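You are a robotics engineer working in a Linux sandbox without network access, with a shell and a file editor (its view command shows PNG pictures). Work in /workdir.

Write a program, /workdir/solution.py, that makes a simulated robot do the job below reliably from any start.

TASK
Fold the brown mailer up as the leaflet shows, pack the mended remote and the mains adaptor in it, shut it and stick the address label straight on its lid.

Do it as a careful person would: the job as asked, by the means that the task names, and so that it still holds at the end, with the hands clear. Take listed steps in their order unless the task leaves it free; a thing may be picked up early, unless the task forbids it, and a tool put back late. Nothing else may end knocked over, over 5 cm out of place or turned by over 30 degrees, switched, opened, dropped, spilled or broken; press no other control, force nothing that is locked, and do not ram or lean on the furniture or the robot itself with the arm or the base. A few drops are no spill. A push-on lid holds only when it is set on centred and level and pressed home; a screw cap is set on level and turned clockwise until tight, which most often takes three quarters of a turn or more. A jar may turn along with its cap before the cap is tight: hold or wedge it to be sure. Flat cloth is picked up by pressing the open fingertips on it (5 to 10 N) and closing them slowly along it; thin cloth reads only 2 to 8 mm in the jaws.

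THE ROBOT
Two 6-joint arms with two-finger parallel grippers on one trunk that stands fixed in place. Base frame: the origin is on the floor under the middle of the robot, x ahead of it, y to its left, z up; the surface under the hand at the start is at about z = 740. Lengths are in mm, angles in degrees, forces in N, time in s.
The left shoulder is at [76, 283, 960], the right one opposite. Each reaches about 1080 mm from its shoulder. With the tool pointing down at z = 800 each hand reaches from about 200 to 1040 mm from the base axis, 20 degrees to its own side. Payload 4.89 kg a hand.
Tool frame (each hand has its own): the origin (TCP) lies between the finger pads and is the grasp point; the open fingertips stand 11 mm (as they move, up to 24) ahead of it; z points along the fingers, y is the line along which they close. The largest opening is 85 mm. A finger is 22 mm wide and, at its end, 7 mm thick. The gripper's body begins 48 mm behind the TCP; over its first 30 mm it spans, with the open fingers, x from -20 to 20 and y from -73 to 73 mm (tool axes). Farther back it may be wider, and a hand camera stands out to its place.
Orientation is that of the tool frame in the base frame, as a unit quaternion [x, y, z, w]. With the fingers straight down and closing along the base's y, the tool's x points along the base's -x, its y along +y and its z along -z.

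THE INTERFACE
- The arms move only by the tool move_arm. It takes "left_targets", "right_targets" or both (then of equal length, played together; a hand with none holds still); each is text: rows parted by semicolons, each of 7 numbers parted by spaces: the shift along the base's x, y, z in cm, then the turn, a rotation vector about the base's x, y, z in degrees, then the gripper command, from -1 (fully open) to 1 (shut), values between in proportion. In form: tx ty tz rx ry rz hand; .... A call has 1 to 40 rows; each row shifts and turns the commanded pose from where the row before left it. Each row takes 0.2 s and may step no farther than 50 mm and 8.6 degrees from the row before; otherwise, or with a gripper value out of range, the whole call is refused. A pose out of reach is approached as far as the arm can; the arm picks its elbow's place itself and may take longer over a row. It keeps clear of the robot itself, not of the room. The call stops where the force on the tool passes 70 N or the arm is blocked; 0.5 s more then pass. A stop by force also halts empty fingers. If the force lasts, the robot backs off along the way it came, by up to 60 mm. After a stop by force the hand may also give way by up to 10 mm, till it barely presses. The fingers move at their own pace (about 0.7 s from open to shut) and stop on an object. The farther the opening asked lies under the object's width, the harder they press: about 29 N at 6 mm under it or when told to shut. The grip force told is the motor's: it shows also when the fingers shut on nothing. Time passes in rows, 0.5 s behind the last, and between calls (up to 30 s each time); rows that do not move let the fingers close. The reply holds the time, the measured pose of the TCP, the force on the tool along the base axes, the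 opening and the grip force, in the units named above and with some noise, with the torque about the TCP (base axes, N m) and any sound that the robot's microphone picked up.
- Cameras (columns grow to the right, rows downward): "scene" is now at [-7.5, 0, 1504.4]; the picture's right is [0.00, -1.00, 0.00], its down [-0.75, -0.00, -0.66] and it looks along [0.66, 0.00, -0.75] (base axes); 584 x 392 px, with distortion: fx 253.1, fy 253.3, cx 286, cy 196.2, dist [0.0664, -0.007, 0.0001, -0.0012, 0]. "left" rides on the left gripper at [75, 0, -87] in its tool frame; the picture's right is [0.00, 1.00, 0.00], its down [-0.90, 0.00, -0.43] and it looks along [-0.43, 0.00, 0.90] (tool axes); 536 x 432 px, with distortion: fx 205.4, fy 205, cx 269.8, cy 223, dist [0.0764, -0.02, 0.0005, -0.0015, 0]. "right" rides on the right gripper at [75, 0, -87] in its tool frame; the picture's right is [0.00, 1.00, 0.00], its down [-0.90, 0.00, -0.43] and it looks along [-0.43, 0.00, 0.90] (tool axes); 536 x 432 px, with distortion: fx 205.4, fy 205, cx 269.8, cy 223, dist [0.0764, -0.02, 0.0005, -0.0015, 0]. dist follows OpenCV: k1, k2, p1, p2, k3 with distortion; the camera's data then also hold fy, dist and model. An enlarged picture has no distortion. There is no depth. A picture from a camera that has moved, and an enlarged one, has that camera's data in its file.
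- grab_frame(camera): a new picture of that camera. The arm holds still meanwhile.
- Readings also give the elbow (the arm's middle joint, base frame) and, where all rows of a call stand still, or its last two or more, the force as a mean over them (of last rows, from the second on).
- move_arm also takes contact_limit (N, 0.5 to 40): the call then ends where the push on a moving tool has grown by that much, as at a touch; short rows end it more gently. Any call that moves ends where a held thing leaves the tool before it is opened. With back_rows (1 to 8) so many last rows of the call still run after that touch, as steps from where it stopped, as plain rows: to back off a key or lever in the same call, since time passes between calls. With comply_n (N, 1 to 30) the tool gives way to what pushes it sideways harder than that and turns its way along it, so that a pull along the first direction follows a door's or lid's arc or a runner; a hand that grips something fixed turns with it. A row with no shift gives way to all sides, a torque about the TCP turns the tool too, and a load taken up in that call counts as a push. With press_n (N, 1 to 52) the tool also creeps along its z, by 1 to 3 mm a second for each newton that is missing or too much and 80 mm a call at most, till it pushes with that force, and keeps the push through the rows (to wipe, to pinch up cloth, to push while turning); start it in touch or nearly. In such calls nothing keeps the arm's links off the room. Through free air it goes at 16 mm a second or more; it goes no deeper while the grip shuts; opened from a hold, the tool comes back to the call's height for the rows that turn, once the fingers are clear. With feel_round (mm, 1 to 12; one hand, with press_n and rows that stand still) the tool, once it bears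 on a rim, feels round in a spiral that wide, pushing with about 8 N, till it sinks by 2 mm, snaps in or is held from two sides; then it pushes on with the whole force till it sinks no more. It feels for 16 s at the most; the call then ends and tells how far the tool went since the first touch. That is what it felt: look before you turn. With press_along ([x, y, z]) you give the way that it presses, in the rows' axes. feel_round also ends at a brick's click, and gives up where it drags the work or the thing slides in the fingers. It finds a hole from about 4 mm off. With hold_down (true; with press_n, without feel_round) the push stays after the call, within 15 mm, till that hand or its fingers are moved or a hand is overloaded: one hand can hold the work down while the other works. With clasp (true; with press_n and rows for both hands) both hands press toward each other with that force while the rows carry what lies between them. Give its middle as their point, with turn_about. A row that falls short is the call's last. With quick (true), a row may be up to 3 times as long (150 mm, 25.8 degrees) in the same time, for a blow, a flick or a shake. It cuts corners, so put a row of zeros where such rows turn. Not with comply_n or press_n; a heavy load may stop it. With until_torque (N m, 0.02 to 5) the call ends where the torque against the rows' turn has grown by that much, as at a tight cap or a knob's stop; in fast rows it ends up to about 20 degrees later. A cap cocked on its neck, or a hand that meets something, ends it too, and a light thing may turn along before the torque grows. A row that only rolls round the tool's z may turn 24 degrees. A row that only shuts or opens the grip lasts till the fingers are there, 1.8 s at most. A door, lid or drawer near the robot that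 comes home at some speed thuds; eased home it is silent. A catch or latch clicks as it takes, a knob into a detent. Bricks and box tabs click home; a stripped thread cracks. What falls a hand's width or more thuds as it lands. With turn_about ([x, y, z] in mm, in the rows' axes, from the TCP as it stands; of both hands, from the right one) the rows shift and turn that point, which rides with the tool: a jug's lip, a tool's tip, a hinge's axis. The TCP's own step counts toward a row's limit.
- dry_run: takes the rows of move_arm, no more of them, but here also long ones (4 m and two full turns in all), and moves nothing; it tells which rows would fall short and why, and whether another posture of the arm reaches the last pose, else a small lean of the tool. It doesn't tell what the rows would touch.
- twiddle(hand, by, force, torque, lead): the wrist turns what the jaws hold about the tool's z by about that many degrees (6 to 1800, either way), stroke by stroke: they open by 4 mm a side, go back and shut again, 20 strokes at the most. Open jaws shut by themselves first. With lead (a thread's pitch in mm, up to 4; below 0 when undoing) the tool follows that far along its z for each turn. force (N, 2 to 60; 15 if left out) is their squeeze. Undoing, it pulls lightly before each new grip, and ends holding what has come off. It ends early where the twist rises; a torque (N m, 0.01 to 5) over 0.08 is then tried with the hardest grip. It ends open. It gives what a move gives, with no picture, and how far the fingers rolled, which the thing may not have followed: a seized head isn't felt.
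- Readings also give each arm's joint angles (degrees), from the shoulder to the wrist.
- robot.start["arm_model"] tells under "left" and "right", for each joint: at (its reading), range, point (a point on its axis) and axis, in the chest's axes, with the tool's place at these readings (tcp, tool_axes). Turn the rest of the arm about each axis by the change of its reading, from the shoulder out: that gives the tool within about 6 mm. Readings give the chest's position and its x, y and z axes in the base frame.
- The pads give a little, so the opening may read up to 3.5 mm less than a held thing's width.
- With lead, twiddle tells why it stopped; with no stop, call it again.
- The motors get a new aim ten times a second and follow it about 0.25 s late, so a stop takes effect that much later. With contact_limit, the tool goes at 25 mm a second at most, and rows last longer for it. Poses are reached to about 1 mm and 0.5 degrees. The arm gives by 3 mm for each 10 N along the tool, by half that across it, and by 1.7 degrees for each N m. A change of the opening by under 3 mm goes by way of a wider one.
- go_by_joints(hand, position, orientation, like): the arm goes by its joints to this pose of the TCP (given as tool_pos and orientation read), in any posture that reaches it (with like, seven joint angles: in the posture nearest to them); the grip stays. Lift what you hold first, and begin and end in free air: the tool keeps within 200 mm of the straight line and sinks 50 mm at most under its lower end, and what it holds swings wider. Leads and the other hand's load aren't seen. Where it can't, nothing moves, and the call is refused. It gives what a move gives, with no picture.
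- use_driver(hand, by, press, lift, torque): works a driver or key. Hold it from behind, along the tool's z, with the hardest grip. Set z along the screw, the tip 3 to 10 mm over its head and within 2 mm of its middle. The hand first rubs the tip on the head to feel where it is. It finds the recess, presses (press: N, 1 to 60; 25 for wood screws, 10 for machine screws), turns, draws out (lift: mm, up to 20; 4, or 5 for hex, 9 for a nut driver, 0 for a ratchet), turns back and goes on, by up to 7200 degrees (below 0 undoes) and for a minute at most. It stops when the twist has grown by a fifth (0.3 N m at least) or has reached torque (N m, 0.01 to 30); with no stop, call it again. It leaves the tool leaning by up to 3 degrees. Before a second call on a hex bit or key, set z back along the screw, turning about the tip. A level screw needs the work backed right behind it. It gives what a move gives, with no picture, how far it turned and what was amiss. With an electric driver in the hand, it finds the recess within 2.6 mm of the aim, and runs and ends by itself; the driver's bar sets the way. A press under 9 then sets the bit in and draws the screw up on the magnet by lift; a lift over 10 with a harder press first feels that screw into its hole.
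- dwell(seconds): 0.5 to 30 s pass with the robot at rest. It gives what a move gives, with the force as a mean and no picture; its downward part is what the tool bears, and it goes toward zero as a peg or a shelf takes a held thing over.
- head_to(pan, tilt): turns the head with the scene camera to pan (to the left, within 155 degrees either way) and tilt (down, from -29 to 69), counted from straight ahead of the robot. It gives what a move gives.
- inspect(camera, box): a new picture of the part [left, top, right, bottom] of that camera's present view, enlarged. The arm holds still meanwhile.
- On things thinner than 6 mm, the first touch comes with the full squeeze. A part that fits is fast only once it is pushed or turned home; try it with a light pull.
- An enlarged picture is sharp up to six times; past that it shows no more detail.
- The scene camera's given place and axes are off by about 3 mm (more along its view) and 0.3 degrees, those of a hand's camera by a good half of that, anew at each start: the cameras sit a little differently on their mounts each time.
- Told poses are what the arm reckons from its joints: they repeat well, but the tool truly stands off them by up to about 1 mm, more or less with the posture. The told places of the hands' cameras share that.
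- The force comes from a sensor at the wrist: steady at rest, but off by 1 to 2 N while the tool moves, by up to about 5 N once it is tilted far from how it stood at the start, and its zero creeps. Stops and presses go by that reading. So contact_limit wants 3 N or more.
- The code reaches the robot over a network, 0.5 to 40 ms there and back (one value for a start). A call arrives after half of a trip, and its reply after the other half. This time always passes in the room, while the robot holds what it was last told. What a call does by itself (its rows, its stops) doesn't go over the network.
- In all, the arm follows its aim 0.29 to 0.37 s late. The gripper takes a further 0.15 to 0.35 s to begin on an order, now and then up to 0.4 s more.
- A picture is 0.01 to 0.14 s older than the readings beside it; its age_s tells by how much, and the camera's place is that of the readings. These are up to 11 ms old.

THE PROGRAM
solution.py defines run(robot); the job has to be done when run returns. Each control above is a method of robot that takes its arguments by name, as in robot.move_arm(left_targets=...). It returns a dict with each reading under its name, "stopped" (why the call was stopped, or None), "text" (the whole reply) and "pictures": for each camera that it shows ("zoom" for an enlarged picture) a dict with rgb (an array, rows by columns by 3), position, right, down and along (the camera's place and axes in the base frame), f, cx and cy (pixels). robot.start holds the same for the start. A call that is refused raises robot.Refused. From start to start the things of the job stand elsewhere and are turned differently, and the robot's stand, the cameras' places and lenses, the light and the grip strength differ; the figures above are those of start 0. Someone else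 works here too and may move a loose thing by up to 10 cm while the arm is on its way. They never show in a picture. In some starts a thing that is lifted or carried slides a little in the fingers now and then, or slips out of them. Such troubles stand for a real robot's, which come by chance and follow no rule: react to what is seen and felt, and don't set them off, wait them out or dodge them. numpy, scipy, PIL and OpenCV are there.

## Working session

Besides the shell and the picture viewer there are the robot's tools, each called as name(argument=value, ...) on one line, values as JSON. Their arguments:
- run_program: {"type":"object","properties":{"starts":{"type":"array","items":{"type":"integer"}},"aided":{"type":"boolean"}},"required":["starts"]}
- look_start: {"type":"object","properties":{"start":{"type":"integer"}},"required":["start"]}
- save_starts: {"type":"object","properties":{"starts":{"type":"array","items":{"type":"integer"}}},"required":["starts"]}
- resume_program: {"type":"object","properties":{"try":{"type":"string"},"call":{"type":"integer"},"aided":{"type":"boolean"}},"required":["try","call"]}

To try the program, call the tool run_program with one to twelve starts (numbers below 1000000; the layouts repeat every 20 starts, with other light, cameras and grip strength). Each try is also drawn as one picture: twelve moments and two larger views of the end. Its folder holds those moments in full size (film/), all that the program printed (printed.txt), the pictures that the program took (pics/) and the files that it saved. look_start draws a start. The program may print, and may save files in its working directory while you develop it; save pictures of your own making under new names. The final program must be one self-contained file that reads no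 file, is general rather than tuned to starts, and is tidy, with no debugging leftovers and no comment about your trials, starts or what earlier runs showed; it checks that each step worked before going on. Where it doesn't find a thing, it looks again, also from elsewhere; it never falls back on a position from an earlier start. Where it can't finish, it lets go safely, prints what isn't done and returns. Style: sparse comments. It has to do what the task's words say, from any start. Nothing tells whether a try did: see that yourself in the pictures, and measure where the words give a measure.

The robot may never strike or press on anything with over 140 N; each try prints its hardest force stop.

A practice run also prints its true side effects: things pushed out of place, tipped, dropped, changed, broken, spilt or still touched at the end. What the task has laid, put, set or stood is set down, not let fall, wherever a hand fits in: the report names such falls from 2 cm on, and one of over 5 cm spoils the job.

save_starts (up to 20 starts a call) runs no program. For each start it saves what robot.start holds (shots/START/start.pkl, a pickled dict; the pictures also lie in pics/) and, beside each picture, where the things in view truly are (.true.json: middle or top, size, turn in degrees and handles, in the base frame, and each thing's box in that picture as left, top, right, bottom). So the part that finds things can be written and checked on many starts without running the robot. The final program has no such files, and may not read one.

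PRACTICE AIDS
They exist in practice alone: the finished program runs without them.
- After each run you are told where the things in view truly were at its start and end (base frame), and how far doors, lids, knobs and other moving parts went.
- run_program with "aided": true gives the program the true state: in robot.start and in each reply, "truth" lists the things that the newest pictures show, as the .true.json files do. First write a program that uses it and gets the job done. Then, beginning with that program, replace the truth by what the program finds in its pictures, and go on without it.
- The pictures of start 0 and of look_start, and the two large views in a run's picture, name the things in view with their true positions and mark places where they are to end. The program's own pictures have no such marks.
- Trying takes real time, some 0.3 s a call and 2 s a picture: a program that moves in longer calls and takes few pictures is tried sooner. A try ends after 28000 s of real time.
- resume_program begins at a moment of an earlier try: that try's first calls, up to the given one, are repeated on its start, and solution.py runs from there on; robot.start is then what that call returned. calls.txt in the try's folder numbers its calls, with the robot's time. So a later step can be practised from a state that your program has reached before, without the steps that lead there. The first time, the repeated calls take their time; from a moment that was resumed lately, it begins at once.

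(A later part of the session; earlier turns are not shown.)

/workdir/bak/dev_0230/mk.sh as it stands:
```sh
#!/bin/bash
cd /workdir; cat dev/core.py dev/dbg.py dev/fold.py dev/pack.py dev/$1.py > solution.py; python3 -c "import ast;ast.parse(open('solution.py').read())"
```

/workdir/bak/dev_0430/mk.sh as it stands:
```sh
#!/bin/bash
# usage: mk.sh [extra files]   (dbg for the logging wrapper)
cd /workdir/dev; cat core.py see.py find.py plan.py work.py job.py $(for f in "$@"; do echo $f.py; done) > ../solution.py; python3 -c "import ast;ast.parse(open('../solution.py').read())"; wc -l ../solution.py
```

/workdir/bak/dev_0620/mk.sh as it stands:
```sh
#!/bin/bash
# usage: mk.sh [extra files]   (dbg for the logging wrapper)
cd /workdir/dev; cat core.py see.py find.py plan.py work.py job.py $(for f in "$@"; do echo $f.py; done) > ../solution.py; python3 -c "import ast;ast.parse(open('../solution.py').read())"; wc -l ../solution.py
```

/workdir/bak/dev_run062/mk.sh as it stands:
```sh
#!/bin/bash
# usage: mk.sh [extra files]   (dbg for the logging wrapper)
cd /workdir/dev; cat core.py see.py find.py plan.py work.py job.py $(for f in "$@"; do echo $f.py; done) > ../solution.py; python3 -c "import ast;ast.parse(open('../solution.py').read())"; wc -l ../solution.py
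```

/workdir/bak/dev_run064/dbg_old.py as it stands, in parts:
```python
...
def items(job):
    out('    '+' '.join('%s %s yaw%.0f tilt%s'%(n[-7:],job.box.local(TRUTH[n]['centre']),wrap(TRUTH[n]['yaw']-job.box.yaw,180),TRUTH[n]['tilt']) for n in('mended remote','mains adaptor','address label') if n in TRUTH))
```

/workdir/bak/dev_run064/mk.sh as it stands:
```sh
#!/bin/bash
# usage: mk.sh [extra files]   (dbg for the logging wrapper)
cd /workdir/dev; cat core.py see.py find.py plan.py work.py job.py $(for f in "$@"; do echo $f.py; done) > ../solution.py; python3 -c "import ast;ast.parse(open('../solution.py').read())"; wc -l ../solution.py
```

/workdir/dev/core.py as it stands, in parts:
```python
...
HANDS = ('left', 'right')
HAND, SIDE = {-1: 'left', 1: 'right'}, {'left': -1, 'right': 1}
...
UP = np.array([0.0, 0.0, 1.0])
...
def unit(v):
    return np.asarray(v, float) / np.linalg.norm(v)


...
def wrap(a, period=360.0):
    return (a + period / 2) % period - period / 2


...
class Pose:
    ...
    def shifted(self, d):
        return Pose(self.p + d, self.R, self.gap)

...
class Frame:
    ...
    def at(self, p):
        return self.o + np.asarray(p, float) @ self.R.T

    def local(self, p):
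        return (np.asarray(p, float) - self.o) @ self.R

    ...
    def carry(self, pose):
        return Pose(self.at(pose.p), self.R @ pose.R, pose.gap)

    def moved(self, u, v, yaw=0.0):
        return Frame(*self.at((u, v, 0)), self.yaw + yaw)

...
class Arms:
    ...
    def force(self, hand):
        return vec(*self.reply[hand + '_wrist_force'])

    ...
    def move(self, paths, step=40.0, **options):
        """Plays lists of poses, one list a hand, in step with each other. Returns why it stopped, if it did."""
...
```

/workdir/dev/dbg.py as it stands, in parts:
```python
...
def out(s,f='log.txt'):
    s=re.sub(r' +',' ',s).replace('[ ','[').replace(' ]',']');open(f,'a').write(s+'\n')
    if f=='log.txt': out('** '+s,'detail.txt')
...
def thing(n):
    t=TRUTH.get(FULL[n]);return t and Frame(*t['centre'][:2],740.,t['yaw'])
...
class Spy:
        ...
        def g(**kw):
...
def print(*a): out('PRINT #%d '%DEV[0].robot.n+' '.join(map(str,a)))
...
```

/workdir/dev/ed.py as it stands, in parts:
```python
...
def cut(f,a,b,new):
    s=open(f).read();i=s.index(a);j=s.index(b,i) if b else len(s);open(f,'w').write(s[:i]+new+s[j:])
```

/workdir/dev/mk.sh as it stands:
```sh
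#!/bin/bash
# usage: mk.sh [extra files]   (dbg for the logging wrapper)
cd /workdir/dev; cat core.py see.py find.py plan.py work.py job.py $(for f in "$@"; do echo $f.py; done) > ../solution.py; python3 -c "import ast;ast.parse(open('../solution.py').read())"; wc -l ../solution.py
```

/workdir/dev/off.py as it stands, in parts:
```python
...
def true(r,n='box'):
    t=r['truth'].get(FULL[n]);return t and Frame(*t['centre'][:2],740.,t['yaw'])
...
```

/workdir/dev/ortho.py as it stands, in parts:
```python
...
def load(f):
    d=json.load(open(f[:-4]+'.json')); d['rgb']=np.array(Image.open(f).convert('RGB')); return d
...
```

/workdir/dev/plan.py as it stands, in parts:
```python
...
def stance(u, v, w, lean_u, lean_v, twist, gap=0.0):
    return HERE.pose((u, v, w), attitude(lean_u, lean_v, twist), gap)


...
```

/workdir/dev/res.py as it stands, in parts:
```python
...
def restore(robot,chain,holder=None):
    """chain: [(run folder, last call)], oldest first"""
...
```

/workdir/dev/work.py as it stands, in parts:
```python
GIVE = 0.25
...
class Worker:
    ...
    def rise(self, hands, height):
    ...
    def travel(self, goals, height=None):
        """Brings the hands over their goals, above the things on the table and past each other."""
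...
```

View /workdir/runs/071_start43/film.png

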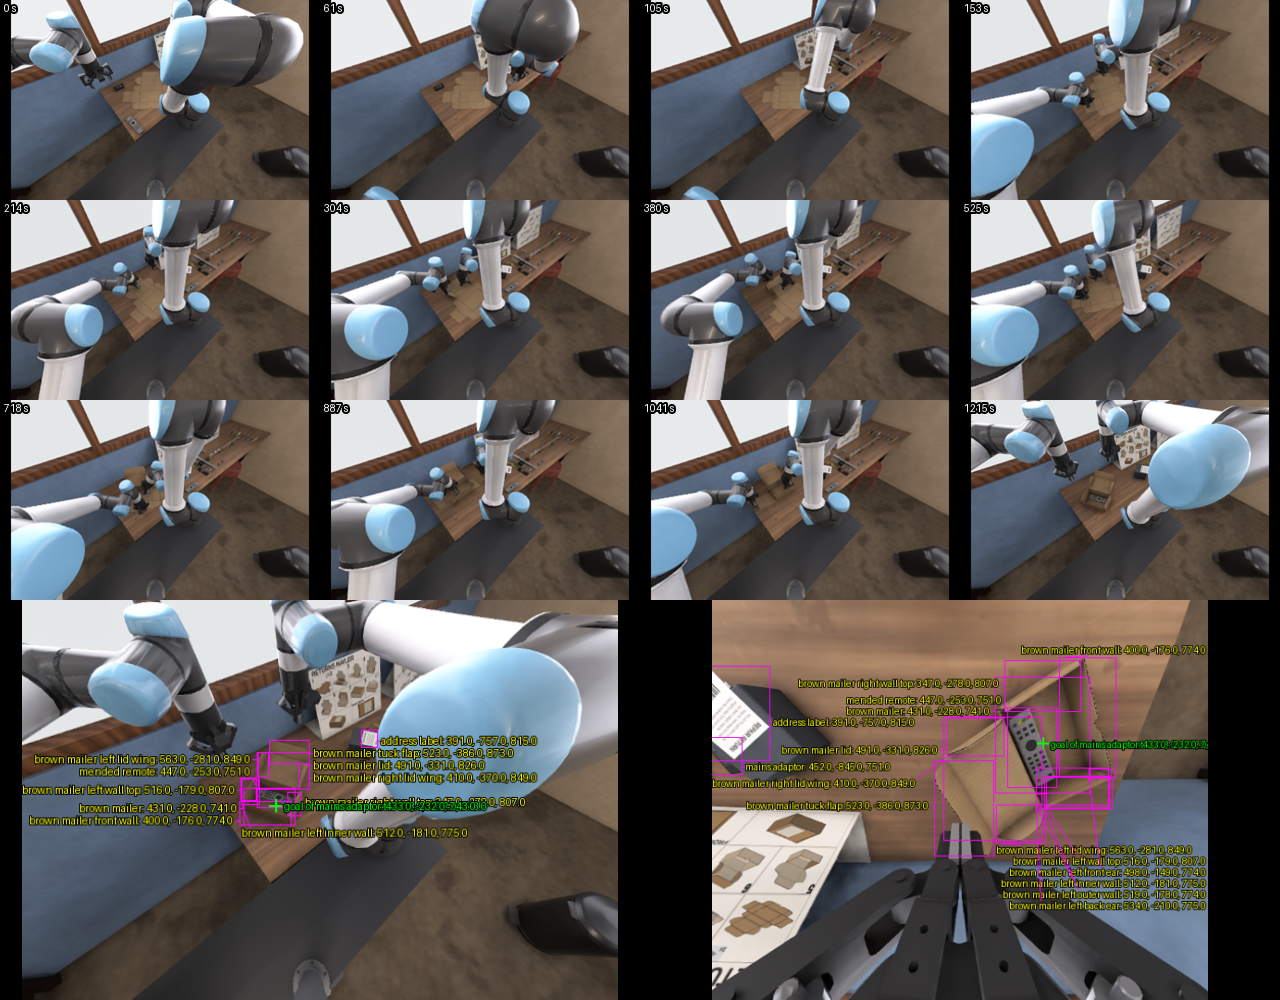

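```bash
cd /workdir/dev; cat res.py; cat ed.py; sed -n 1,75p find.py; sed -n 95,150p job.py
```

```text
import json,glob
from PIL import Image
def pic(f):
    p=json.load(open(f[:-4]+'.json'));p['rgb']=np.array(Image.open(f).convert('RGB'));return p
def records(d):
    d='/workdir/runs/'+d;R=pickle.load(open(d+'/rec.pkl','rb'));F=sorted(glob.glob(d+'/pics/*.png'),key=lambda f:int(f.split('/')[-1].split('_')[0]))
    for r in R[::-1]:
        r['files']=[F.pop() for _ in r['pics']][::-1];assert all(h in f for (_,h),f in zip(r['pics'],r['files']))
    return R
def views_of(r,mounts=None):
    return [View(pic(f),r['shapes'],h,(mounts or r['mounts'])[h]) for f,(_,h) in zip(r['files'],r['pics'])]
def restore(robot,chain,holder=None):
    """chain: [(run folder, last call)], oldest first"""
    job=Job(robot);recs=[]
    for d,call in chain:
        recs+=[(d,r) for r in records(d) if r['pics'][-1][0]<=call]
    job.robot.n=call;r=recs[-1][1]
    job.site=site=Site(Frame(*r['table']),job.arms.balked);job.mounts=r['mounts'];job.angles=dict(r['angles'])
    TRUTH.update(recs[1][1]['truth']);site.label=thing('label');site.items={n:thing(n) for n in ITEMS}
    site.map([v for d,q in recs[:2] for v in views_of(q,job.mounts)])
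    TRUTH.update(r['truth']);ANG.update(r['ang']);job.box=thing('box');job.robot.see(robot.start)
    site.items={n:thing(n) for n in ITEMS if np.linalg.norm(thing(n).o-job.box.o)>70}
    for h in HANDS:
        if job.arms.gap(h)<5: job.arms.aim[h].gap=0
    if holder: job.holder=holder,job.arms.tip(holder)
    return job
def go_on(job,first):
    for step in job.steps()[first:]: job.attempt(*step)
def run(robot):
    try: test(robot)
    except Exception: out(traceback.format_exc()[-900:])
def sub(f,*pairs):
    s=open(f).read()
    for a,b in zip(pairs[::2],pairs[1::2]):
        assert s.count(a)==1,(f,a,s.count(a));s=s.replace(a,b)
    open(f,'w').write(s)
def cut(f,a,b,new):
    s=open(f).read();i=s.index(a);j=s.index(b,i) if b else len(s);open(f,'w').write(s[:i]+new+s[j:])


def rectangle(width, length, height=0.0, v=0.0):
    return vec((-1, -1, 0), (1, -1, 0), (1, 1, 0), (-1, 1, 0)) * (width / 2, length / 2, 0) + (0, v, height)


def block(width, length, height, v=0.0):
    foot, top = rectangle(width, length, 0, v), rectangle(width, length, height, v)
    return [vec(foot[k - 1], foot[k], top[k], top[k - 1]) for k in range(4)] + [top]


def beads(polygon, step):
    """Points along a polygon's sides, the way each side runs, and its number."""
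    found = []
    for k, (a, b) in enumerate(zip(polygon, np.roll(polygon, -1, 0))):
        n = max(1, round(np.linalg.norm(b - a) / step))
        found += [(a + (b - a) * (i + 0.5) / n, unit(b - a), k) for i in range(n)]
    return [np.array(column) for column in zip(*found)]


def search(views, chart, feature, points, normals, groups, yaws):
    """The place on the chart where the feature falls off across an outline, in its weakest group of points too."""
    slopes = []
    for view in views:
        slope = np.dstack(np.gradient(view.read(chart.points(points[:, 2].mean())) @ feature)[::-1])
        slopes.append(slope / np.sqrt(dot(slope, slope) + 0.08 ** 2))
    slope = np.nansum(slopes, 0) / np.maximum(np.isfinite(slopes).sum(0), 1)
    slope = cv2.GaussianBlur(slope.astype(np.float32), (0, 0), 1.0)
    half = int(np.linalg.norm(points[:, :2], axis=1).max() / chart.cell) + 2
    best = -np.inf, None
    for yaw in yaws:
        cells = np.round(points @ turn(z=-yaw) / chart.cell).astype(int) + half
        scores = []
        for group in np.unique(groups):
            kernel, mine = np.zeros((2 * half + 1, 2 * half + 1, 2), np.float32), groups == group
            np.add.at(kernel, (cells[mine, 1], cells[mine, 0]), -(normals[mine] @ turn(z=-yaw))[:, :2] / mine.sum())
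            scores.append(sum(cv2.filter2D(slope[..., k], -1, kernel[..., k], borderType=cv2.BORDER_CONSTANT) for k in (0, 1)))
        _, score, _, (i, j) = cv2.minMaxLoc(0.7 * np.min(scores, 0) + 0.3 * np.mean(scores, 0))
        if score > best[0]:
            best = score, Frame(*chart.frame.at((chart.u[j, i], chart.v[j, i], 0)), chart.frame.yaw + yaw)
    return best


def rim(view, frame, faces, chosen):
    """Points on the visible edges of the chosen faces, and their outward direction in the picture."""
    painted = np.full(2 * np.array(view.maps.shape[:2]), len(faces), np.uint8)
    lows = vec(*[face[:, 2].min() for face in faces], -np.inf)
    for k in sorted(range(len(faces)), key=lambda k: (k in chosen and lows[k] > 10, faces[k][:, 2].max())):
        outline = np.vstack([np.linspace(a, b, 5) for a, b in zip(faces[k], np.roll(faces[k], -1, 0))])
        cv2.fillPoly(painted, [np.round(view.pixels(frame.at(outline)) * 32).astype(np.int32)], k, shift=4)
    found = []
    for k in chosen:
        points, along, _ = beads(faces[k], 6.0)
        at = view.pixels(frame.at(points))
        along = view.pixels(frame.at(points + along)) - at
        normals = along[:, ::-1] * (1, -1) / np.sqrt(dot(along, along) + 1e-9)
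        normals *= np.sign(dot(normals, at - view.pixels(frame.at(faces[k].mean(0)))))
        inner, outer = (cv2.remap(painted, ((at + normals * d) * 2)[None].astype(np.float32), None, cv2.INTER_NEAREST, borderValue=len(faces))[0]
                        for d in (-1.2, 3.0))
        keep = np.isin(inner, chosen) & ~np.isin(outer, chosen) & (lows[outer] < lows[k] - 30)
        found.append((points[keep], normals[keep]))
    return [np.concatenate(column) for column in zip(*found)]


def edges(view, points, normals, feature, reach):
    """For the points in sight: how many mm off the feature's steepest fall lies, and how that depends on the point."""
    at = view.pixels(points)
    change = np.hstack([dot(view.pixels(points + move) - at, normals) for move in np.eye(3)])
    scale = np.hypot(change[:, 0], change[:, 1]) + 1e-9
    step = np.clip(reach * scale / 8, 0.3, None)
    ticks = np.arange(-12, 13)
    profile = view.sample(at[:, None] + normals[:, None] * (step[:, None] * ticks)[..., None]) @ feature
    fall = profile[:, :-6] - profile[:, 6:] + 2 * (profile[:, 2:-4] - profile[:, 4:-2])
    seen = np.isfinite(fall).all(1) & (scale > 0.1)
    fall = np.nan_to_num(fall)
        sweep = [under(a) for a in range(15, 76, 6)] + [upon(a) for a in np.linspace(90, to, 8)]
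        arms.move({hand: sweep}, 10)
        arms.wait(6)
        arms.move({hand: sweep[:9:-1] + [under(0.6 * to - 15)]}, 15)
        self.follow()

    def crease_wing(self, side):
        hand, R = HAND[side], attitude(-2 * side, 0, CAMERA[side])
        wing = (89.3 * side, 192), (side, 0), 55.7
        pin = HERE.pose((-25 * side, 192, 3), attitude(-20 * side, 0, CAMERA[-side]), x=11)
        self.loose = ('wing', side),
        self.begin(hand, HERE.pose((164 * side, 192, 0), R), pin, 26, (4 * side, 0))
        if ('wing', side) not in self.angles:
            self.lift_edge(('wing', side), hand, R, *wing, 11)
        self.fold_over(hand, attitude(8 * side, 0, CAMERA[side]), *wing, 160)
        self.confirm({('wing', side): 96}, 17)

    def crease_flap(self):
        R, flap = attitude(-22, -2, 90), ((0, 238.5), (0, 1), 58)
        self.loose = 'flap',
        self.begin('left', HERE.pose((0, 315, 0), R), stance(0, 145, 3, 22, 0, 90), 34, (0, 8))
        if 'flap' not in self.angles:
            self.lift_edge('flap', 'left', R, *flap, 16)
        self.fold_over('left', R, *flap, 93)
        self.confirm({'flap': 53}, 20)

    def raise_back(self):
        """Leads the back wall by the lid's wing. Both creases are softened first, so that the lid can be bent back out of the way."""
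        arms = self.arms

        def on_wing(wall, lid, gap=0.0, frame=None):
            pads = vec(89.3, 59 + 65 * cos(wall), 1.5 + 65 * sin(wall)) + turn(x=lid) @ vec(0, 55, 26)
            return (frame or self.box).pose(pads, attitude(0, 22 - lid, 90), gap, z=tip_reach(0) - tip_reach(gap) - 18)

        wall = self.angles.get('back', 0)
        start, self.loose = (wall, wall + self.angles.get('lid', 0)), ('back', 'lid')
        self.begin('right', on_wing(*start, 40, HERE), HERE.pose((-25, -25, 3), attitude(-15, -25, 90), x=11), 34)
        arms.settle('right', on_wing(*start, 40), 10)
        self.pinch('right', 'wing')
        for seconds, *turns in ((3, start, (0, 82)), (3, (0, 82), (0, 5), (80, 80)),
                                (7, (80, 80), (50, 45), (36, 20), (34, 5), (40, 0), (60, 0), (90, 15), (120, 30), (140, 40), (158, 48)),
                                (0.5, (158, 48), (90, 25)))[2 * (wall > 0):]:
            arms.move({'right': [on_wing(*x) for x in between([start, *turns[1:]], 6)]}, 10)
            arms.wait(seconds)
            start = turns[-1]
        self.let_go('right', 40, 60)
        self.follow()
        self.confirm({'back': 82, 'lid': -64, ('ear', -1, 1): -30, ('ear', 1, 1): -30})

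    def raise_front(self):
        R = attitude(-15, 2, 90)
        self.loose = 'front',
        self.begin('left', HERE.pose((22, -143, 0), R), HERE.pose((48, 20, 3), attitude(22, 0, 180), x=11), 38, (0, -9))
        if 'front' not in self.angles:
            self.lift_edge('front', 'left', R, (22, -59), (0, -1), 65, 15)
        self.fold_over('left', attitude(-20, -12, 90), (-35, -59), (0, -1), 65, 149)
```

```bash
cd /workdir; sed -n 50,62p runs/071_start49/calls.txt | cut -c1-150; grep -E '^#(5[0-9]|6[0-9]|7[0-9]) ' runs/071_start49/detail.txt | cut -c1-170
```

```text
50 95.7 s move_arm
51 99.2 s move_arm
52 102.3 s move_arm
53 103.8 s move_arm
54 105.6 s move_arm
55 106.0 s dry_run
56 110.8 s move_arm
57 111.8 s dwell
58 111.8 s grab_frame
59 111.9 s grab_frame
60 116.0 s move_arm
61 116.8 s move_arm
62 120.7 s move_arm
#50 t96 park/park/travel l[-842.8 269.7 320.5] F[-1 -1 -1] g0.0 r[126.1 -210.8 102.8] F[-1 0 -2] g44.2 box[0.4 -1.7]-0.5 load[-0.3 0.3 21.5] tilt0 
#51 t99 park/set_down/settle r[125.7 -211.3 31.5] F[-1 0 0] g44.2 box[0.4 -1.7]-0.5 load[0.3 -0.4 21.2] tilt0 
#52 t102 park/set_down/touch r[126. -210.6 11.3] F[0 0 0] g44.2 box[0.4 -1.7]-0.5 load[0.5 -0.5 21.] tilt0 STOP row 11 (right hand): the force on the tool changed by as m
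#53 t104 set_down/let_go/grip r[126. -210.6 15.3] F[0 1 0] g63.4 box[0.4 -1.7]-0.5 
#54 t106 park/set_down/let_go r[125.9 -211.1 100.4] F[0 -1 0] g63.4 box[0.4 -1.7]-0.5 
#56 t111 drag/drag/travel l[-203.7 -0.6 89.6] F[-1 -1 0] g0.0 r[-0.1 180.7 90.] F[-1 0 0] g0.0 box[0.4 -1.7]-0.5 
#57 t112 drag/drag/fix box[0.4 -1.7]-0.5 
#60 t116 drag/drag/settle l[-203.3 0.3 10.7] F[-1 -1 0] g0.0 box[0.2 -2.4]-0.5 
#61 t117 drag/drag/settle l[-204.5 -0.3 10.3] F[-1 -1 0] g0.0 box[0.2 -2.4]-0.5 
#62 t121 drag/drag/settle r[1.3 180.6 10.3] F[0 0 1] g0.0 box[0.2 -2.4]-0.5 
#63 t122 drag/drag/settle r[-0.1 181.1 11.5] F[-1 0 0] g0.0 box[0.2 -2.4]-0.5 
#64 t122 make_room/drag/drag l[-204.2 -0. 3.] F[-1 0 1] g0.0 r[-0.3 181.1 3.4] F[-1 0 0] g0.0 box[0.2 -2.4]-0.5 
#65 t123 make_room/drag/drag l[-204.2 -0. 2.8] F[-2 -1 6] g0.0 r[-0.3 181.1 3.] F[-1 -1 5] g0.0 box[0.2 -2.4]-0.5 
#66 t124 make_room/drag/drag l[-204.2 -0. 2.7] F[-3 -1 8] g0.0 r[-0.3 181.1 2.9] F[-2 -2 9] g0.0 box[0.2 -2.4]-0.5 
#67 t125 make_room/drag/drag l[-207.8 -13.1 2.8] F[0 3 11] g0.0 r[-10.7 174.8 2.8] F[4 2 11] g0.0 box[-1.9 -5.9]+1.5 
#68 t126 make_room/drag/drag l[-212.3 -27.9 2.6] F[0 4 10] g0.0 r[-22.2 167.4 2.8] F[4 3 10] g0.0 box[-5.6 -11.1]+2.5 
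#69 t127 make_room/drag/drag l[-217.6 -42.9 2.7] F[1 5 11] g0.0 r[-33.7 159.1 2.8] F[4 2 12] g0.0 box[-9.4 -16.2]+3.5 
#70 t128 make_room/drag/drag l[-221.6 -56.9 2.9] F[1 5 13] g0.0 r[-45.5 151.5 2.7] F[4 2 12] g0.0 box[-12.8 -20.3]+4.5 
#71 t130 make_room/drag/drag l[-226.4 -71.8 2.8] F[0 5 11] g0.0 r[-57.3 142.5 2.9] F[5 3 12] g0.0 box[-17.4 -25.2]+6.5 
#72 t131 overview/travel/rise l[-212.8 -19.9 90.] F[0 -1 0] g0.0 r[-18.6 171.3 90.8] F[-1 0 0] g0.0 box[1.7 1.3]-0.9 
#74 t133 overview/overview/travel l[-117.8 94.9 300.1] F[-1 -1 -1] g0.0 r[118.8 -14.8 299.9] F[0 1 -1] g0.0 box[1.7 1.3]-0.9 
#75 t134 drag/overview/overview box[1.7 1.3]-0.9 
#79 t137 drag/drag/travel l[-204.4 0.6 90.2] F[-1 1 -2] g0.0 r[0.9 -90.7 90.] F[-1 0 0] g0.0 box[0.7 -1.6]+0.1 
```

```bash
cd /workdir/dev; cat > x.py <<'E'

def test(robot):
    job=restore(robot,[('071_start49',59)]);arms=job.arms
    def trial(tag,spots,N,step,move,lean=0,gap=0,leanv=0,chunk=14,pivot=(0,0)):
        b=thing('box');job.box=b
        grip={h:stance(*s,3,lean*SIDE[h],leanv,90,gap) for h,s in zip(HANDS,spots)}
        job.travel({h:b.carry(p) for h,p in grip.items()},30)
        arms.move({h:b.carry(p).shifted(UP*6) for h,p in grip.items()},10)
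        zero={h:arms.force(h)[2] for h in HANDS};sink={h:0 for h in HANDS}
        P=b.moved(*pivot);g=P.moved(move[0],move[1],move[2]).moved(-pivot[0],-pivot[1])
        n=max(1,round(max(np.linalg.norm(g.carry(p).p-b.carry(p).p) for p in grip.values())/chunk))
        places=[P.moved(move[0]*t,move[1]*t,move[2]*t).moved(-pivot[0],-pivot[1]) for t in np.linspace(0,1,n+1)[1:]]
        fs=[]
        for place in [b]*3+places:
            arms.move({h:place.carry(p).shifted(-UP*sink[h]) for h,p in grip.items()},step)
            sink={h:sink[h]+(N[k]+zero[h]-arms.force(h)[2])*GIVE for k,h in enumerate(HANDS)}
        f=' '.join(str(np.round(arms.force(h)@b.R).astype(int)) for h in HANDS)
        job.rise(HANDS,30);arms.move({h:arms.aim[h] for h in HANDS})
        a=thing('box')
        eff=[ (a.at((*s,0))-b.at((*s,0)))@unit(g.at((*s,0))-b.at((*s,0))+1e-6)/max(1,np.linalg.norm(g.at((*s,0))-b.at((*s,0)))) for s in spots]
        out('%s N%s step%s asked %s got %s%+.1f eff %.2f %.2f F %s'%(tag,N,step,move,b.local(a.o)[:2],wrap(a.yaw-b.yaw),*eff,f))
    S=((-204,0),(0,181));k=1
    for tag,N,step,o in (('base',(12,12),8,{}),('hard',(28,28),8,{}),('soft',(4,4),8,{}),('slow',(12,12),1.5,{}),('fast',(12,12),30,dict(chunk=50)),('lean',(12,12),8,dict(lean=20)),
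                       ('leanv',(12,12),8,dict(leanv=-20)),('open',(12,12),8,dict(gap=30)),('hardslow',(28,28),1.5,{}),('hardfast',(28,28),30,dict(chunk=50))):
        trial(tag,S,N,step,(-30*k,-30*k,0),**o);k=-k
E
./mk.sh dbg res x
```

```text
1780 ../solution.py
```

resume_program(try="071_start49", call=59, aided=true)

```text
start 49: the program ran to its end; ended at 221 s after 108 calls; force stops 0; side effects: none; picture: runs/072_start49/film.png
truly, at the start (base frame, mm): brown mailer middle [434.0, -466.0, 741.0], turned -73.0 degrees; mended remote middle [278.0, -122.0, 748.0], turned 44.0 degrees; brown mailer inside top [438.0, -465.0, 743.0], turned -73.0 degrees; mains adaptor middle [435.0, -133.0, 751.0], turned 104.0 degrees; address label middle [450.0, -798.0, 815.0], turned -75.0 degrees; brown mailer right back ear middle [557.0, -557.0, 741.0], turned to 0.0 degrees (shut 90.0, open 0.0); brown mailer right outer wall middle [474.0, -594.0, 741.0], turned to -0.0 degrees (shut 90.0, open 0.0); brown mailer right wall top middle [485.0, -628.0, 741.0], turned to 0.0 degrees (shut 90.0, open 0.0); brown mailer right inner wall middle [495.0, -661.0, 741.0], turned to 0.0 degrees (shut 90.0, open 0.0); brown mailer right lid wing middle [642.0, -520.0, 741.0], turned to 0.0 degrees (shut 90.0, open 0.0); brown mailer back wall middle [522.0, -439.0, 741.0], turned to -0.0 degrees (shut 90.0, open 0.0); brown mailer right front ear middle [385.0, -611.0, 741.0], turned to -0.0 degrees (shut 90.0, open 0.0); label feeder middle [485.0, -789.0, 777.0], turned -75.0 degrees; brown mailer lid middle [608.0, -412.0, 741.0], turned to -0.0 degrees (shut 90.0, open 0.0); brown mailer front wall middle [347.0, -493.0, 741.0], turned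 to 0.0 degrees (shut 90.0, open 0.0); brown mailer left inner wall middle [373.0, -271.0, 741.0], turned to 0.0 degrees (shut 90.0, open 0.0)
truly, at the end (base frame, mm): brown mailer middle [446.0, -468.0, 742.0], turned -70.0 degrees; mended remote middle [272.0, -139.0, 748.0], turned -45.0 degrees; brown mailer inside top [450.0, -466.0, 743.0], turned -70.0 degrees; mains adaptor middle [273.0, -648.0, 751.0], turned -90.0 degrees; address label middle [450.0, -798.0, 815.0], turned -75.0 degrees; brown mailer left inner wall middle [375.0, -276.0, 742.0], turned to 0.1 degrees (shut 90.0, open 0.0); brown mailer lid middle [616.0, -405.0, 741.0], turned to 0.0 degrees (shut 90.0, open 0.0); brown mailer left wall top middle [387.0, -309.0, 742.0], turned to -0.1 degrees (shut 90.0, open 0.0); brown mailer left outer wall middle [400.0, -343.0, 742.0], turned to 0.0 degrees (shut 90.0, open 0.0); brown mailer tuck flap middle [697.0, -375.0, 742.0], turned to 0.3 degrees (shut 90.0, open 0.0); brown mailer back wall middle [532.0, -436.0, 742.0], turned to -0.0 degrees (shut 90.0, open 0.0); brown mailer right lid wing middle [656.0, -512.0, 742.0], turned to 0.5 degrees (shut 90.0, open 0.0); brown mailer left back ear middle [488.0, -321.0, 742.0], turned to 0.3 degrees (shut 90.0, open 0.0); brown mailer left lid wing middle [578.0, -298.0, 742.0], turned to 0.4 degrees (shut 90.0, open 0.0); brown mailer left front ear middle [319.0, -383.0, 742.0], turned to 0.1 degrees (shut 90.0, open 0.0); brown mailer right back ear middle [573.0, -553.0, 742.0], turned to 0.4 degrees (shut 90.0, open 0.0)
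truly, parts that move: brown mailer right back ear turns from 90 (shut) to 0 (open) degrees: 0 at the start, 0 to 0.4 on the way, 0.4 at the end; brown mailer right outer wall turns from 90 (shut) to 0 (open) degrees: -0 at the start, -0 to -0 on the way, 0 at the end; brown mailer right wall top turns from 90 (shut) to 0 (open) degrees: 0 at the start, 0 to 0 on the way, 0 at the end; brown mailer right inner wall turns from 90 (shut) to 0 (open) degrees: 0 at the start, 0 to 0 on the way, 0 at the end; brown mailer right lid wing turns from 90 (shut) to 0 (open) degrees: 0 at the start, 0 to 0.5 on the way, 0.5 at the end; brown mailer back wall turns from 90 (shut) to 0 (open) degrees: -0 at the start, -0.1 to -0 on the way, -0 at the end; brown mailer right front ear turns from 90 (shut) to 0 (open) degrees: -0 at the start, -0 to -0 on the way, -0 at the end; brown mailer lid turns from 90 (shut) to 0 (open) degrees: -0 at the start, -0 to 0.1 on the way, 0 at the end
```

```bash
cd /workdir; cut -c1-200 runs/072_start49/log.txt
```

```text
base N(12, 12) step8 asked (-30, -30, 0) got [-17.9 -17.5]+1.0 eff 0.65 0.64 F [2 3 10] [4 4 12]
 JUMP #77 test/trial/see brown mailer [412.0, -454.0, 742.0]->[421.0, -460.0, 742.0] yaw -72.0->-72.0
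 JUMP #78 test/trial/see brown mailer [421.0, -460.0, 742.0]->[434.0, -466.0, 742.0] yaw -72.0->-72.0
 JUMP #79 test/trial/see brown mailer [434.0, -466.0, 742.0]->[445.0, -472.0, 742.0] yaw -72.0->-72.0
hard N(28, 28) step8 asked (30, 30, 0) got [27.6 26.8]+0.0 eff 0.91 0.91 F [-6 -6 25] [-10 -10 27]
soft N(4, 4) step8 asked (-30, -30, 0) got [-17.3 -17.5]+1.0 eff 0.64 0.63 F [2 1 3] [2 1 5]
 JUMP #99 test/trial/see brown mailer [424.0, -461.0, 741.0]->[436.0, -466.0, 742.0] yaw -71.0->-71.0
 JUMP #100 test/trial/see brown mailer [436.0, -466.0, 742.0]->[447.0, -472.0, 742.0] yaw -71.0->-71.0
slow N(12, 12) step1.5 asked (30, 30, 0) got [17.9 18.2]+0.0 eff 0.60 0.60 F [-6 -5 12] [-5 -5 12]
 JUMP #110 test/trial/see brown mailer [447.0, -472.0, 741.0]->[425.0, -462.0, 742.0] yaw -71.0->-70.0
fast N(12, 12) step30 asked (-30, -30, 0) got [-17.9 -18.2]+1.0 eff 0.66 0.65 F [2 4 10] [3 3 10]
 JUMP #119 test/trial/see brown mailer [424.0, -461.0, 741.0]->[434.0, -466.0, 742.0] yaw -70.0->-70.0
 JUMP #120 test/trial/see brown mailer [434.0, -466.0, 742.0]->[446.0, -472.0, 742.0] yaw -70.0->-70.0
lean N(12, 12) step8 asked (30, 30, 0) got [18.5 18.8]+0.0 eff 0.62 0.62 F [-6 -3 8] [-6 -7 14]
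 !#133 test/trial/rise left hand out of reach, approached as far as the a: row 1 (row 1: the arm would meet the other arm; short by 23.0 mm and 0.0 degrees)
leanv N(12, 12) step8 asked (-30, -30, 0) got [-18.5 -18.8]+0.0 eff 0.62 0.62 F [4 3 12] [4 5 14]
 JUMP #143 test/trial/see brown mailer [424.0, -461.0, 741.0]->[433.0, -464.0, 742.0] yaw -70.0->-70.0
 JUMP #144 test/trial/see brown mailer [433.0, -464.0, 742.0]->[443.0, -467.0, 742.0] yaw -70.0->-70.0
open N(12, 12) step8 asked (30, 30, 0) got [14.8 20.2]+0.0 eff 0.58 0.58 F [-6 -5 12] [-5 -6 12]
 JUMP #155 test/trial/see brown mailer [442.0, -466.0, 741.0]->[430.0, -461.0, 742.0] yaw -70.0->-70.0
 JUMP #156 test/trial/see brown mailer [430.0, -461.0, 742.0]->[418.0, -455.0, 742.0] yaw -70.0->-70.0
hardslow N(28, 28) step1.5 asked (-30, -30, 0) got [-25.7 -26.8]+0.0 eff 0.88 0.88 F [6 6 28] [10 9 24]
 JUMP #165 test/trial/see brown mailer [414.0, -453.0, 742.0]->[445.0, -468.0, 742.0] yaw -70.0->-70.0
hardfast N(28, 28) step30 asked (30, 30, 0) got [25. 24.9]+0.0 eff 0.83 0.83 F [-7 -7 23] [-9 -9 27]
```

```bash
cd /workdir/dev; python3 - <<'E'
from ed import *
cut('x.py',"    for tag,N,step,o in",None,"""    for tag,N,mv,pv in (('t20',(20,20),(-30,-30,0),(0,0)),('t34',(34,34),(30,30,0),(0,0)),('piv',(28,28),(0,0,10),(0,181)),('piv',(28,8),(0,0,-10),(0,181)),('piv',(28,16),(0,0,10),(0,181)),('piv',(12,12),(0,0,-10),(0,181)),
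                       ('mid',(28,28),(0,0,-15),(-102,90)),('mid',(34,34),(0,0,15),(-102,90)),('mix',(28,28),(-37,-53,14),(0,0)),('mix',(22,22),(49,42,-14),(0,0))):
        trial(tag,S,N,8,mv,pivot=pv)
""")
E
./mk.sh dbg res x
```

```text
1780 ../solution.py
```

resume_program(try="071_start49", call=59, aided=true)

```text
start 49: the program ran to its end; ended at 223 s after 120 calls; force stops 0; side effects: none; picture: runs/073_start49/film.png
truly, at the start (base frame, mm): brown mailer middle [434.0, -466.0, 741.0], turned -73.0 degrees; mended remote middle [278.0, -122.0, 748.0], turned 44.0 degrees; brown mailer inside top [438.0, -465.0, 743.0], turned -73.0 degrees; mains adaptor middle [435.0, -133.0, 751.0], turned 104.0 degrees; address label middle [450.0, -798.0, 815.0], turned -75.0 degrees; brown mailer right back ear middle [557.0, -557.0, 741.0], turned to 0.0 degrees (shut 90.0, open 0.0); brown mailer right outer wall middle [474.0, -594.0, 741.0], turned to -0.0 degrees (shut 90.0, open 0.0); brown mailer right wall top middle [485.0, -628.0, 741.0], turned to 0.0 degrees (shut 90.0, open 0.0); brown mailer right inner wall middle [495.0, -661.0, 741.0], turned to 0.0 degrees (shut 90.0, open 0.0); brown mailer right lid wing middle [642.0, -520.0, 741.0], turned to 0.0 degrees (shut 90.0, open 0.0); brown mailer back wall middle [522.0, -439.0, 741.0], turned to -0.0 degrees (shut 90.0, open 0.0); brown mailer right front ear middle [385.0, -611.0, 741.0], turned to -0.0 degrees (shut 90.0, open 0.0); label feeder middle [485.0, -789.0, 777.0], turned -75.0 degrees; brown mailer lid middle [608.0, -412.0, 741.0], turned to -0.0 degrees (shut 90.0, open 0.0); brown mailer front wall middle [347.0, -493.0, 741.0], turned to 0.0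 degrees (shut 90.0, open 0.0); brown mailer left inner wall middle [373.0, -271.0, 741.0], turned to 0.0 degrees (shut 90.0, open 0.0)
truly, at the end (base frame, mm): brown mailer middle [446.0, -467.0, 742.0], turned -74.0 degrees; mended remote middle [272.0, -139.0, 748.0], turned -45.0 degrees; brown mailer inside top [450.0, -466.0, 743.0], turned -74.0 degrees; mains adaptor middle [273.0, -648.0, 751.0], turned -90.0 degrees; address label middle [450.0, -798.0, 815.0], turned -75.0 degrees; brown mailer lid middle [620.0, -416.0, 742.0], turned to 0.0 degrees (shut 90.0, open 0.0); brown mailer left inner wall middle [388.0, -270.0, 742.0], turned to 0.3 degrees (shut 90.0, open 0.0); brown mailer left wall top middle [398.0, -304.0, 742.0], turned to -0.3 degrees (shut 90.0, open 0.0); brown mailer left outer wall middle [408.0, -339.0, 742.0], turned to 0.0 degrees (shut 90.0, open 0.0); brown mailer tuck flap middle [703.0, -391.0, 742.0], turned to 0.4 degrees (shut 90.0, open 0.0); brown mailer right lid wing middle [653.0, -525.0, 742.0], turned to 0.7 degrees (shut 90.0, open 0.0); brown mailer left back ear middle [498.0, -323.0, 742.0], turned to 0.4 degrees (shut 90.0, open 0.0); brown mailer back wall middle [534.0, -441.0, 741.0], turned to -0.0 degrees (shut 90.0, open 0.0); brown mailer left lid wing middle [589.0, -306.0, 742.0], turned to 0.8 degrees (shut 90.0, open 0.0); brown mailer left front ear middle [325.0, -373.0, 742.0], turned to 0.0 degrees (shut 90.0, open 0.0); brown mailer right back ear middle [567.0, -560.0, 742.0], turned to 0.5 degrees (shut 90.0, open 0.0)
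truly, parts that move: brown mailer right back ear turns from 90 (shut) to 0 (open) degrees: 0 at the start, 0 to 0.5 on the way, 0.5 at the end; brown mailer right outer wall turns from 90 (shut) to 0 (open) degrees: -0 at the start, -0 to -0 on the way, -0 at the end; brown mailer right wall top turns from 90 (shut) to 0 (open) degrees: 0 at the start, 0 to 0 on the way, 0 at the end; brown mailer right inner wall turns from 90 (shut) to 0 (open) degrees: 0 at the start, 0 to 0 on the way, 0 at the end; brown mailer right lid wing turns from 90 (shut) to 0 (open) degrees: 0 at the start, 0 to 0.7 on the way, 0.7 at the end; brown mailer back wall turns from 90 (shut) to 0 (open) degrees: -0 at the start, -0.1 to -0 on the way, -0 at the end; brown mailer right front ear turns from 90 (shut) to 0 (open) degrees: -0 at the start, -0 to -0 on the way, -0 at the end; brown mailer lid turns from 90 (shut) to 0 (open) degrees: -0 at the start, -0 to 0.1 on the way, 0 at the end
```

```bash
cd /workdir; grep -v JUMP runs/073_start49/log.txt | cut -c1-200
```

```text
t20 N(20, 20) step8 asked (-30, -30, 0) got [-18.2 -18.5]+1.0 eff 0.67 0.66 F [5 5 19] [7 5 19]
t34 N(34, 34) step8 asked (30, 30, 0) got [26.7 27.1]+0.0 eff 0.90 0.90 F [-8 -8 30] [-12 -13 34]
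piv N(28, 28) step8 asked (0, 0, 10) got [2.2 0.3]+1.0 eff 0.08 0.57 F [-8 7 26] [-2 -3 27]
piv N(28, 8) step8 asked (0, 0, -10) got [-16.7 3.6]-5.0 eff 0.56 2.51 F [4 -13 28] [-1 -1 9]
piv N(28, 16) step8 asked (0, 0, 10) got [10.9 -1.7]+3.0 eff 0.35 -1.96 F [-11 8 26] [1 -4 16]
piv N(12, 12) step8 asked (0, 0, -10) got [-5.7 1.8]-2.0 eff 0.22 0.96 F [2 -6 11] [-1 0 13]
mid N(28, 28) step8 asked (0, 0, -15) got [-14.4 -18.9]-10.0 eff 0.56 0.77 F [4 -12 27] [-7 11 29]
mid N(34, 34) step8 asked (0, 0, 15) got [10.9 21.1]+9.0 eff 0.48 0.72 F [-15 7 33] [14 -7 33]
mix N(28, 28) step8 asked (-37, -53, 14) got [-29.6 -40.]+11.0 eff 0.78 0.78 F [-1 12 30] [11 9 28]
mix N(22, 22) step8 asked (49, 42, -14) got [42.5 32.]-9.0 eff 0.73 0.77 F [-6 -11 22] [-10 -3 20]
```

```bash
cd /workdir; python3 - <<'E'
import json,glob
f=sorted(glob.glob('shots/3/pics/*.true.json'))+sorted(glob.glob('shots/3/*.true.json'))
for g in f[:3]:
    d=json.load(open(g))
    for t in (d if isinstance(d,list) else d.get('things',[])):
        if 'brown' not in t['name']: print({k:v for k,v in t.items() if k!='box'})
E
ls runs/071_start43/pics | tail -12; sed -n 130,226p dev/find.py; cat dev/fake.py | head -70
```

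```text
{'name': 'mended remote', 'centre': [282.0, -109.0, 748.0], 'size': [42.0, 152.0, 16.0], 'yaw': 95.0, 'tilt': 0, 'foot_top_z': [740.0, 756.0]}
{'name': 'mains adaptor', 'centre': [654.0, -195.0, 751.0], 'size': [44.0, 84.0, 23.0], 'yaw': 176.0, 'tilt': 0, 'foot_top_z': [740.0, 763.0]}
{'name': 'address label', 'centre': [394.0, -762.0, 815.0], 'size': [92.0, 92.0, 0.0], 'yaw': -55.0, 'tilt': 0, 'foot_top_z': [814.0, 816.0]}
{'name': 'label feeder', 'centre': [425.0, -741.0, 777.0], 'size': [120.0, 118.0, 75.0], 'yaw': -55.0, 'tilt': 0, 'foot_top_z': [740.0, 815.0]}
{'name': 'mended remote', 'centre': [282.0, -109.0, 748.0], 'size': [42.0, 152.0, 16.0], 'yaw': 95.0, 'tilt': 0, 'foot_top_z': [740.0, 756.0]}
{'name': 'mains adaptor', 'centre': [654.0, -195.0, 751.0], 'size': [44.0, 84.0, 23.0], 'yaw': 176.0, 'tilt': 0, 'foot_top_z': [740.0, 763.0]}
{'name': 'address label', 'centre': [394.0, -762.0, 815.0], 'size': [92.0, 92.0, 0.0], 'yaw': -55.0, 'tilt': 0, 'foot_top_z': [814.0, 816.0]}
{'name': 'label feeder', 'centre': [425.0, -741.0, 777.0], 'size': [120.0, 118.0, 75.0], 'yaw': -55.0, 'tilt': 0, 'foot_top_z': [740.0, 815.0]}
{'name': 'mended remote', 'centre': [282.0, -109.0, 748.0], 'size': [42.0, 152.0, 16.0], 'yaw': 95.0, 'tilt': 0, 'foot_top_z': [740.0, 756.0]}
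{'name': 'mains adaptor', 'centre': [654.0, -195.0, 751.0], 'size': [44.0, 84.0, 23.0], 'yaw': 176.0, 'tilt': 0, 'foot_top_z': [740.0, 763.0]}
{'name': 'address label', 'centre': [394.0, -762.0, 815.0], 'size': [92.0, 92.0, 0.0], 'yaw': -55.0, 'tilt': 0, 'foot_top_z': [814.0, 816.0]}
{'name': 'label feeder', 'centre': [425.0, -741.0, 777.0], 'size': [120.0, 118.0, 75.0], 'yaw': -55.0, 'tilt': 0, 'foot_top_z': [740.0, 815.0]}
771_left.json
771_left.png
772_right.json
772_right.png
776_right.json
776_right.png
779_right.json
779_right.png
787_left.json
787_left.png
788_right.json
788_right.png
    for e in (-1, 1):
        PANELS['ear', s, e] = ('front', 'back')[e > 0], (s, 0, 97.4), vec((97.4, 62), (148, 62), (151.7, 66), (151.7, 106), (126.5, 120), (97.4, 122)) * (s, e)
NAMES = list(PANELS)


def mailer_faces(angles):
    """The upper sides of the mailer's panels, with its creases bent by these angles."""
    faces = []
    for name, (_, _, outline) in PANELS.items():
        face = np.column_stack([outline, np.zeros(len(outline))])
        while name != 'base':
            parent, (u, v, far), _ = PANELS[name]
            out = vec(u, v, 0)
            face = (face - out * far) @ turn(*np.cross(out, UP) * angles.get(name, 0)).T + out * far
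            name = parent
        faces.append(face + UP * 3)
    return faces


def find_blank(views, table):
    """Looks for the flat mailer's outline all over the table."""
    chart = Chart(HERE, (-400, -400), (400, 400), 2.0)
    card = cv2.GaussianBlur(cv2.erode(np.float32(chart.fill(mailer_faces({}), 2)), np.ones((3, 3))), (0, 0), 1.5)
    j, i = max(cv2.findContours(np.uint8(card > 0.5), cv2.RETR_EXTERNAL, cv2.CHAIN_APPROX_NONE)[0], key=len)[::3, 0].T[::-1]
    normals = -np.column_stack([*(slope[j, i] for slope in np.gradient(card)[::-1]), 0 * i])
    points = np.column_stack([chart.u[j, i], chart.v[j, i], 0 * i])
    return search(views, Chart(table, (-120, -120), (900, 620), 5.0), CARD, points, normals / np.sqrt(dot(normals, normals) + 1e-12), 0 * i,
                  np.arange(0, 360, 2.5))[1]


class Silhouette:
    """Tells card from wood by its colour, and matches the mailer's shape to that."""

    def __init__(self, views, table):
        self.views, self.chart = views, Chart(table, (0, 0), (850, 760), 2.5)
        yellows = [view.read(self.chart.points()) @ YELLOW for view in views]
        self.cards = [np.nan_to_num(np.clip((y - np.nanpercentile(y[self.chart.v < TABLE_DEPTH], 35) - 0.045) / 0.025, -1, 1)) for y in yellows]

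    def score(self, frame, faces):
        return sum(card[self.chart.fill([view.onto(frame.at(face), TABLE_Z) for face in faces])].sum() for view, card in zip(self.views, self.cards))

    def place(self, frame, angles):
        faces = mailer_faces(angles)
        for step in (50, 25, 12, 6, 3):
            for _ in range(8):
                near = [frame] + [frame.moved(*step * k * way) for way in np.diag((1, 1, 0.3)) for k in (-1, 1)]
                frame = max(near, key=lambda place: self.score(place, faces))
                if frame is near[0]:
                    break
        return frame

    def bends(self, frame, angles, loose):
        """The angles with those of the loose creases read anew. Creases that are about flat are left out."""
        def merit(read):
            return self.score(frame, mailer_faces(read)) - sum(min(100, 4 * abs(read.get(name, 0) - angles.get(name, 0))) for name in loose)

        trials = [range(-84, 92, 7) if name == 'lid' else range(0, 113, 7) for name in loose]
        best = max([angles] + [angles | dict(zip(loose, rough)) for rough in itertools.product(*(t[::3] for t in trials))], key=merit)
        for name, fine in zip(loose, trials):
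            best = max((best | {name: a} for a in fine), key=merit)
        return {name: angle for name, angle in best.items() if name not in loose or abs(angle) > 10}


def find_block(views, table, size, feature, period=180):
    points, along, sides = beads(rectangle(*size), 4.0)
    inner = (np.abs(points[:, :2]) < vec(*size[:2]) / 2 - 6).any(1)
    chart = Chart(table, (-20, -60), (900, TABLE_DEPTH + 10), 4.0)
    return search(views, chart, feature, points[inner], np.cross(along, UP)[inner], sides[inner], np.arange(0, period, 4.0))


def is_sure(name, angles):
    """Whether a panel's place is known well enough to fit: it lies flat, or a locked side holds it."""
    locked = [angles.get(('wall', s), 0) > 75 and angles.get(('inner', s)) == 90 for s in (-1, 1)]
    if all(locked) and name in ('front', 'back'):
        return True
    while name != 'base':
        if angles.get(name, 0) and not (name[0] in ('wall', 'top', 'inner') and locked[name[1] > 0]):
            return False
        name = PANELS[name][0]
    return True


def fit_item(views, guess, name):
    return Fit(views, guess, block(*ITEMS[name]), range(5), -WARM, (10, 7, 5, 4, 3))


def find_label(views, table):
    """The white square, turned so that its feeder lies behind it."""
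    _, square = find_block(views, table, (92, 92, LABEL[0, 2]), BRIGHT, 90)
    behind = Chart(HERE, (-50, 55), (51, 91), 5.0).points(LABEL[0, 2])

    def warmth(place):
        values = vec(*[view.read(place.at(behind)) @ WARM for view in views])
        return np.nanmean(values) if np.isfinite(values).any() else np.inf

    fit = Fit(views, min((square.moved(0, 0, a) for a in (0, 90, 180, 270)), key=warmth), [LABEL], [0], BRIGHT, (6, 4, 3))
    return fit.frame if fit.share() > 0.75 else None
from data import *
import re,time,traceback
src=''.join(open('/workdir/dev/%s.py'%n).read() for n in('core','see','find','plan','work','job'))
src=re.sub(r"raise (Slip|Balk)\(.*","pass",src).replace('GIVE = 0.25','GIVE = 0.0').replace("self.load = None\n            self.seek","return\n            self.seek")
exec(src)
np.set_printoptions(precision=0,suppress=True,linewidth=200)
T=pickle.load(open('/workdir/dev/tables.pkl','rb'))
def fr(t): return Frame(*t['centre'][:2],740,t['yaw'])
class Fake:
    Refused=KeyboardInterrupt
    def __init__(s,n):
        st=start(n);s.P={h:Pose(st[h+'_tool_pos'],Rotation.from_quat(st[h+'_orientation']).as_matrix(),85) for h in HANDS};s.rec=[];s.stage='';s.start=s.rep();s.t=0
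    def rep(s):
        r={'stopped':None,'text':''}
        for h,p in s.P.items():
            r.update({h+'_tool_pos':p.p.copy(),h+'_orientation':Rotation.from_matrix(p.R).as_quat(),h+'_finger_gap':p.gap,h+'_wrist_force':[0,0,0],h+'_ft_torque':[0,0,0]})
        return r
    def move_arm(s,**k):
        rows={h:[list(map(float,r.split())) for r in k[h+'_targets'].split(';')] for h in HANDS if h+'_targets' in k}
        assert len({len(r) for r in rows.values()})==1
        f=sys._getframe();names=[]
        while f: names.append(f.f_code.co_name);f=f.f_back
        tag='/'.join([n for n in names[::-1] if n not in('<module>','attempt','go','move','_play','move_arm','confirm','look_over','begin')][-3:])
        for i in range(len(next(iter(rows.values())))):
            for h in rows:
                r=rows[h][i];p=s.P[h];assert np.linalg.norm(r[:3])<=5 and np.linalg.norm(r[3:6])<=8.6,(r,tag)
                s.P[h]=Pose(p.p+np.array(r[:3])*10,turn(*r[3:6])@p.R,(1-r[6])*42.5)
            s.t+=max(.2,np.linalg.norm(r[:3])*.4*('contact_limit' in k));s.rec.append((tag,dict(s.P)))
        s.t+=.5
        return s.rep()
    def dry_run(s,**k):
        assert all(0<len(v.split(';'))<=40 for v in k.values());return {'text':'ok'}
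    def dwell(s,seconds): s.t+=seconds;return s.rep()
class OK:
    def __init__(s,views,frame,*a,**k): s.frame=frame
    def share(s): return 1.
Fit=OK;OK.found=np.ones(3)
class Silhouette:
    def __init__(s,*a): pass
    def place(s,f,a): return f
    def bends(s,f,a,l): return a
def go(n):
    t0=time.time();f=Fake(n);job=Job(f);job.look=lambda hands=0:[]
    tr=truth(n);site=job.site=Site(Frame(*T[n]),job.arms.balked);table=site.table
    job.rise(HANDS,320);job.look_over(table.at((410,215,0)),420,380);job.look_over(table.at((390,215,0)),260,380,(0,180))
    site.label=fr(tr['address label']);site.items={'remote':fr(tr['mended remote']),'adaptor':fr(tr['mains adaptor'])};job.box=fr(tr['brown mailer'])
    p=f'/workdir/runs/048_start{n}/survey.pkl'
    if glob.glob(p):
        D=pickle.load(open(p,'rb'));site.map([View(D[c],D['shapes'],c) for c in HANDS])
    else:
        m=site.chart.fill([site.table.at(rectangle(420,200)+(765,460,0))]);site.tall=site.clutter=site.chart.distance(m)
    ev=[]
    for name in ('drag','park'):
        def w(*a,g=getattr(job,name),name=name):
            g(*a);ev.append(name[0]+str(k)+(':%s%d'%(a[0][0],min(math.dist(site.items[a[0]].o[:2],SHOULDER[h][:2]) for h in HANDS)) if name=='park' else ''))
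        setattr(job,name,w)
    try:
        for k,step in enumerate(job.steps()): job.attempt(*step)
    except Trouble as e: print(n,'TROUBLE',step[1],e,f.rec[-1][0])
    S={h:stack([P[h] for _,P in f.rec]) for h in HANDS};bad={}
    for h in HANDS: S[h].gap=30
    (a,l),(b,r)=(site.room(h,S[h],False) for h in HANDS);sp=np.minimum(spacing(a[:,15:],b),spacing(a,b[:,15:]))-10;hh=spacing(a[:,:15],b[:,:15])+10
    for k,(tag,_) in enumerate(f.rec):
        for key,v in (('L',l[k]),('R',r[k]),('S',sp[k]),('H',hh[k])):
            if v<3: bad[tag+':'+key]=min(bad.get(tag+':'+key,99),int(v))
    print(n,'t%d cpu%d'%(f.t,time.time()-t0),' '.join(ev),bad,flush=True)
    return job,f
if __name__=='__main__':
    for n in map(int,sys.argv[1:]): go(n)
```

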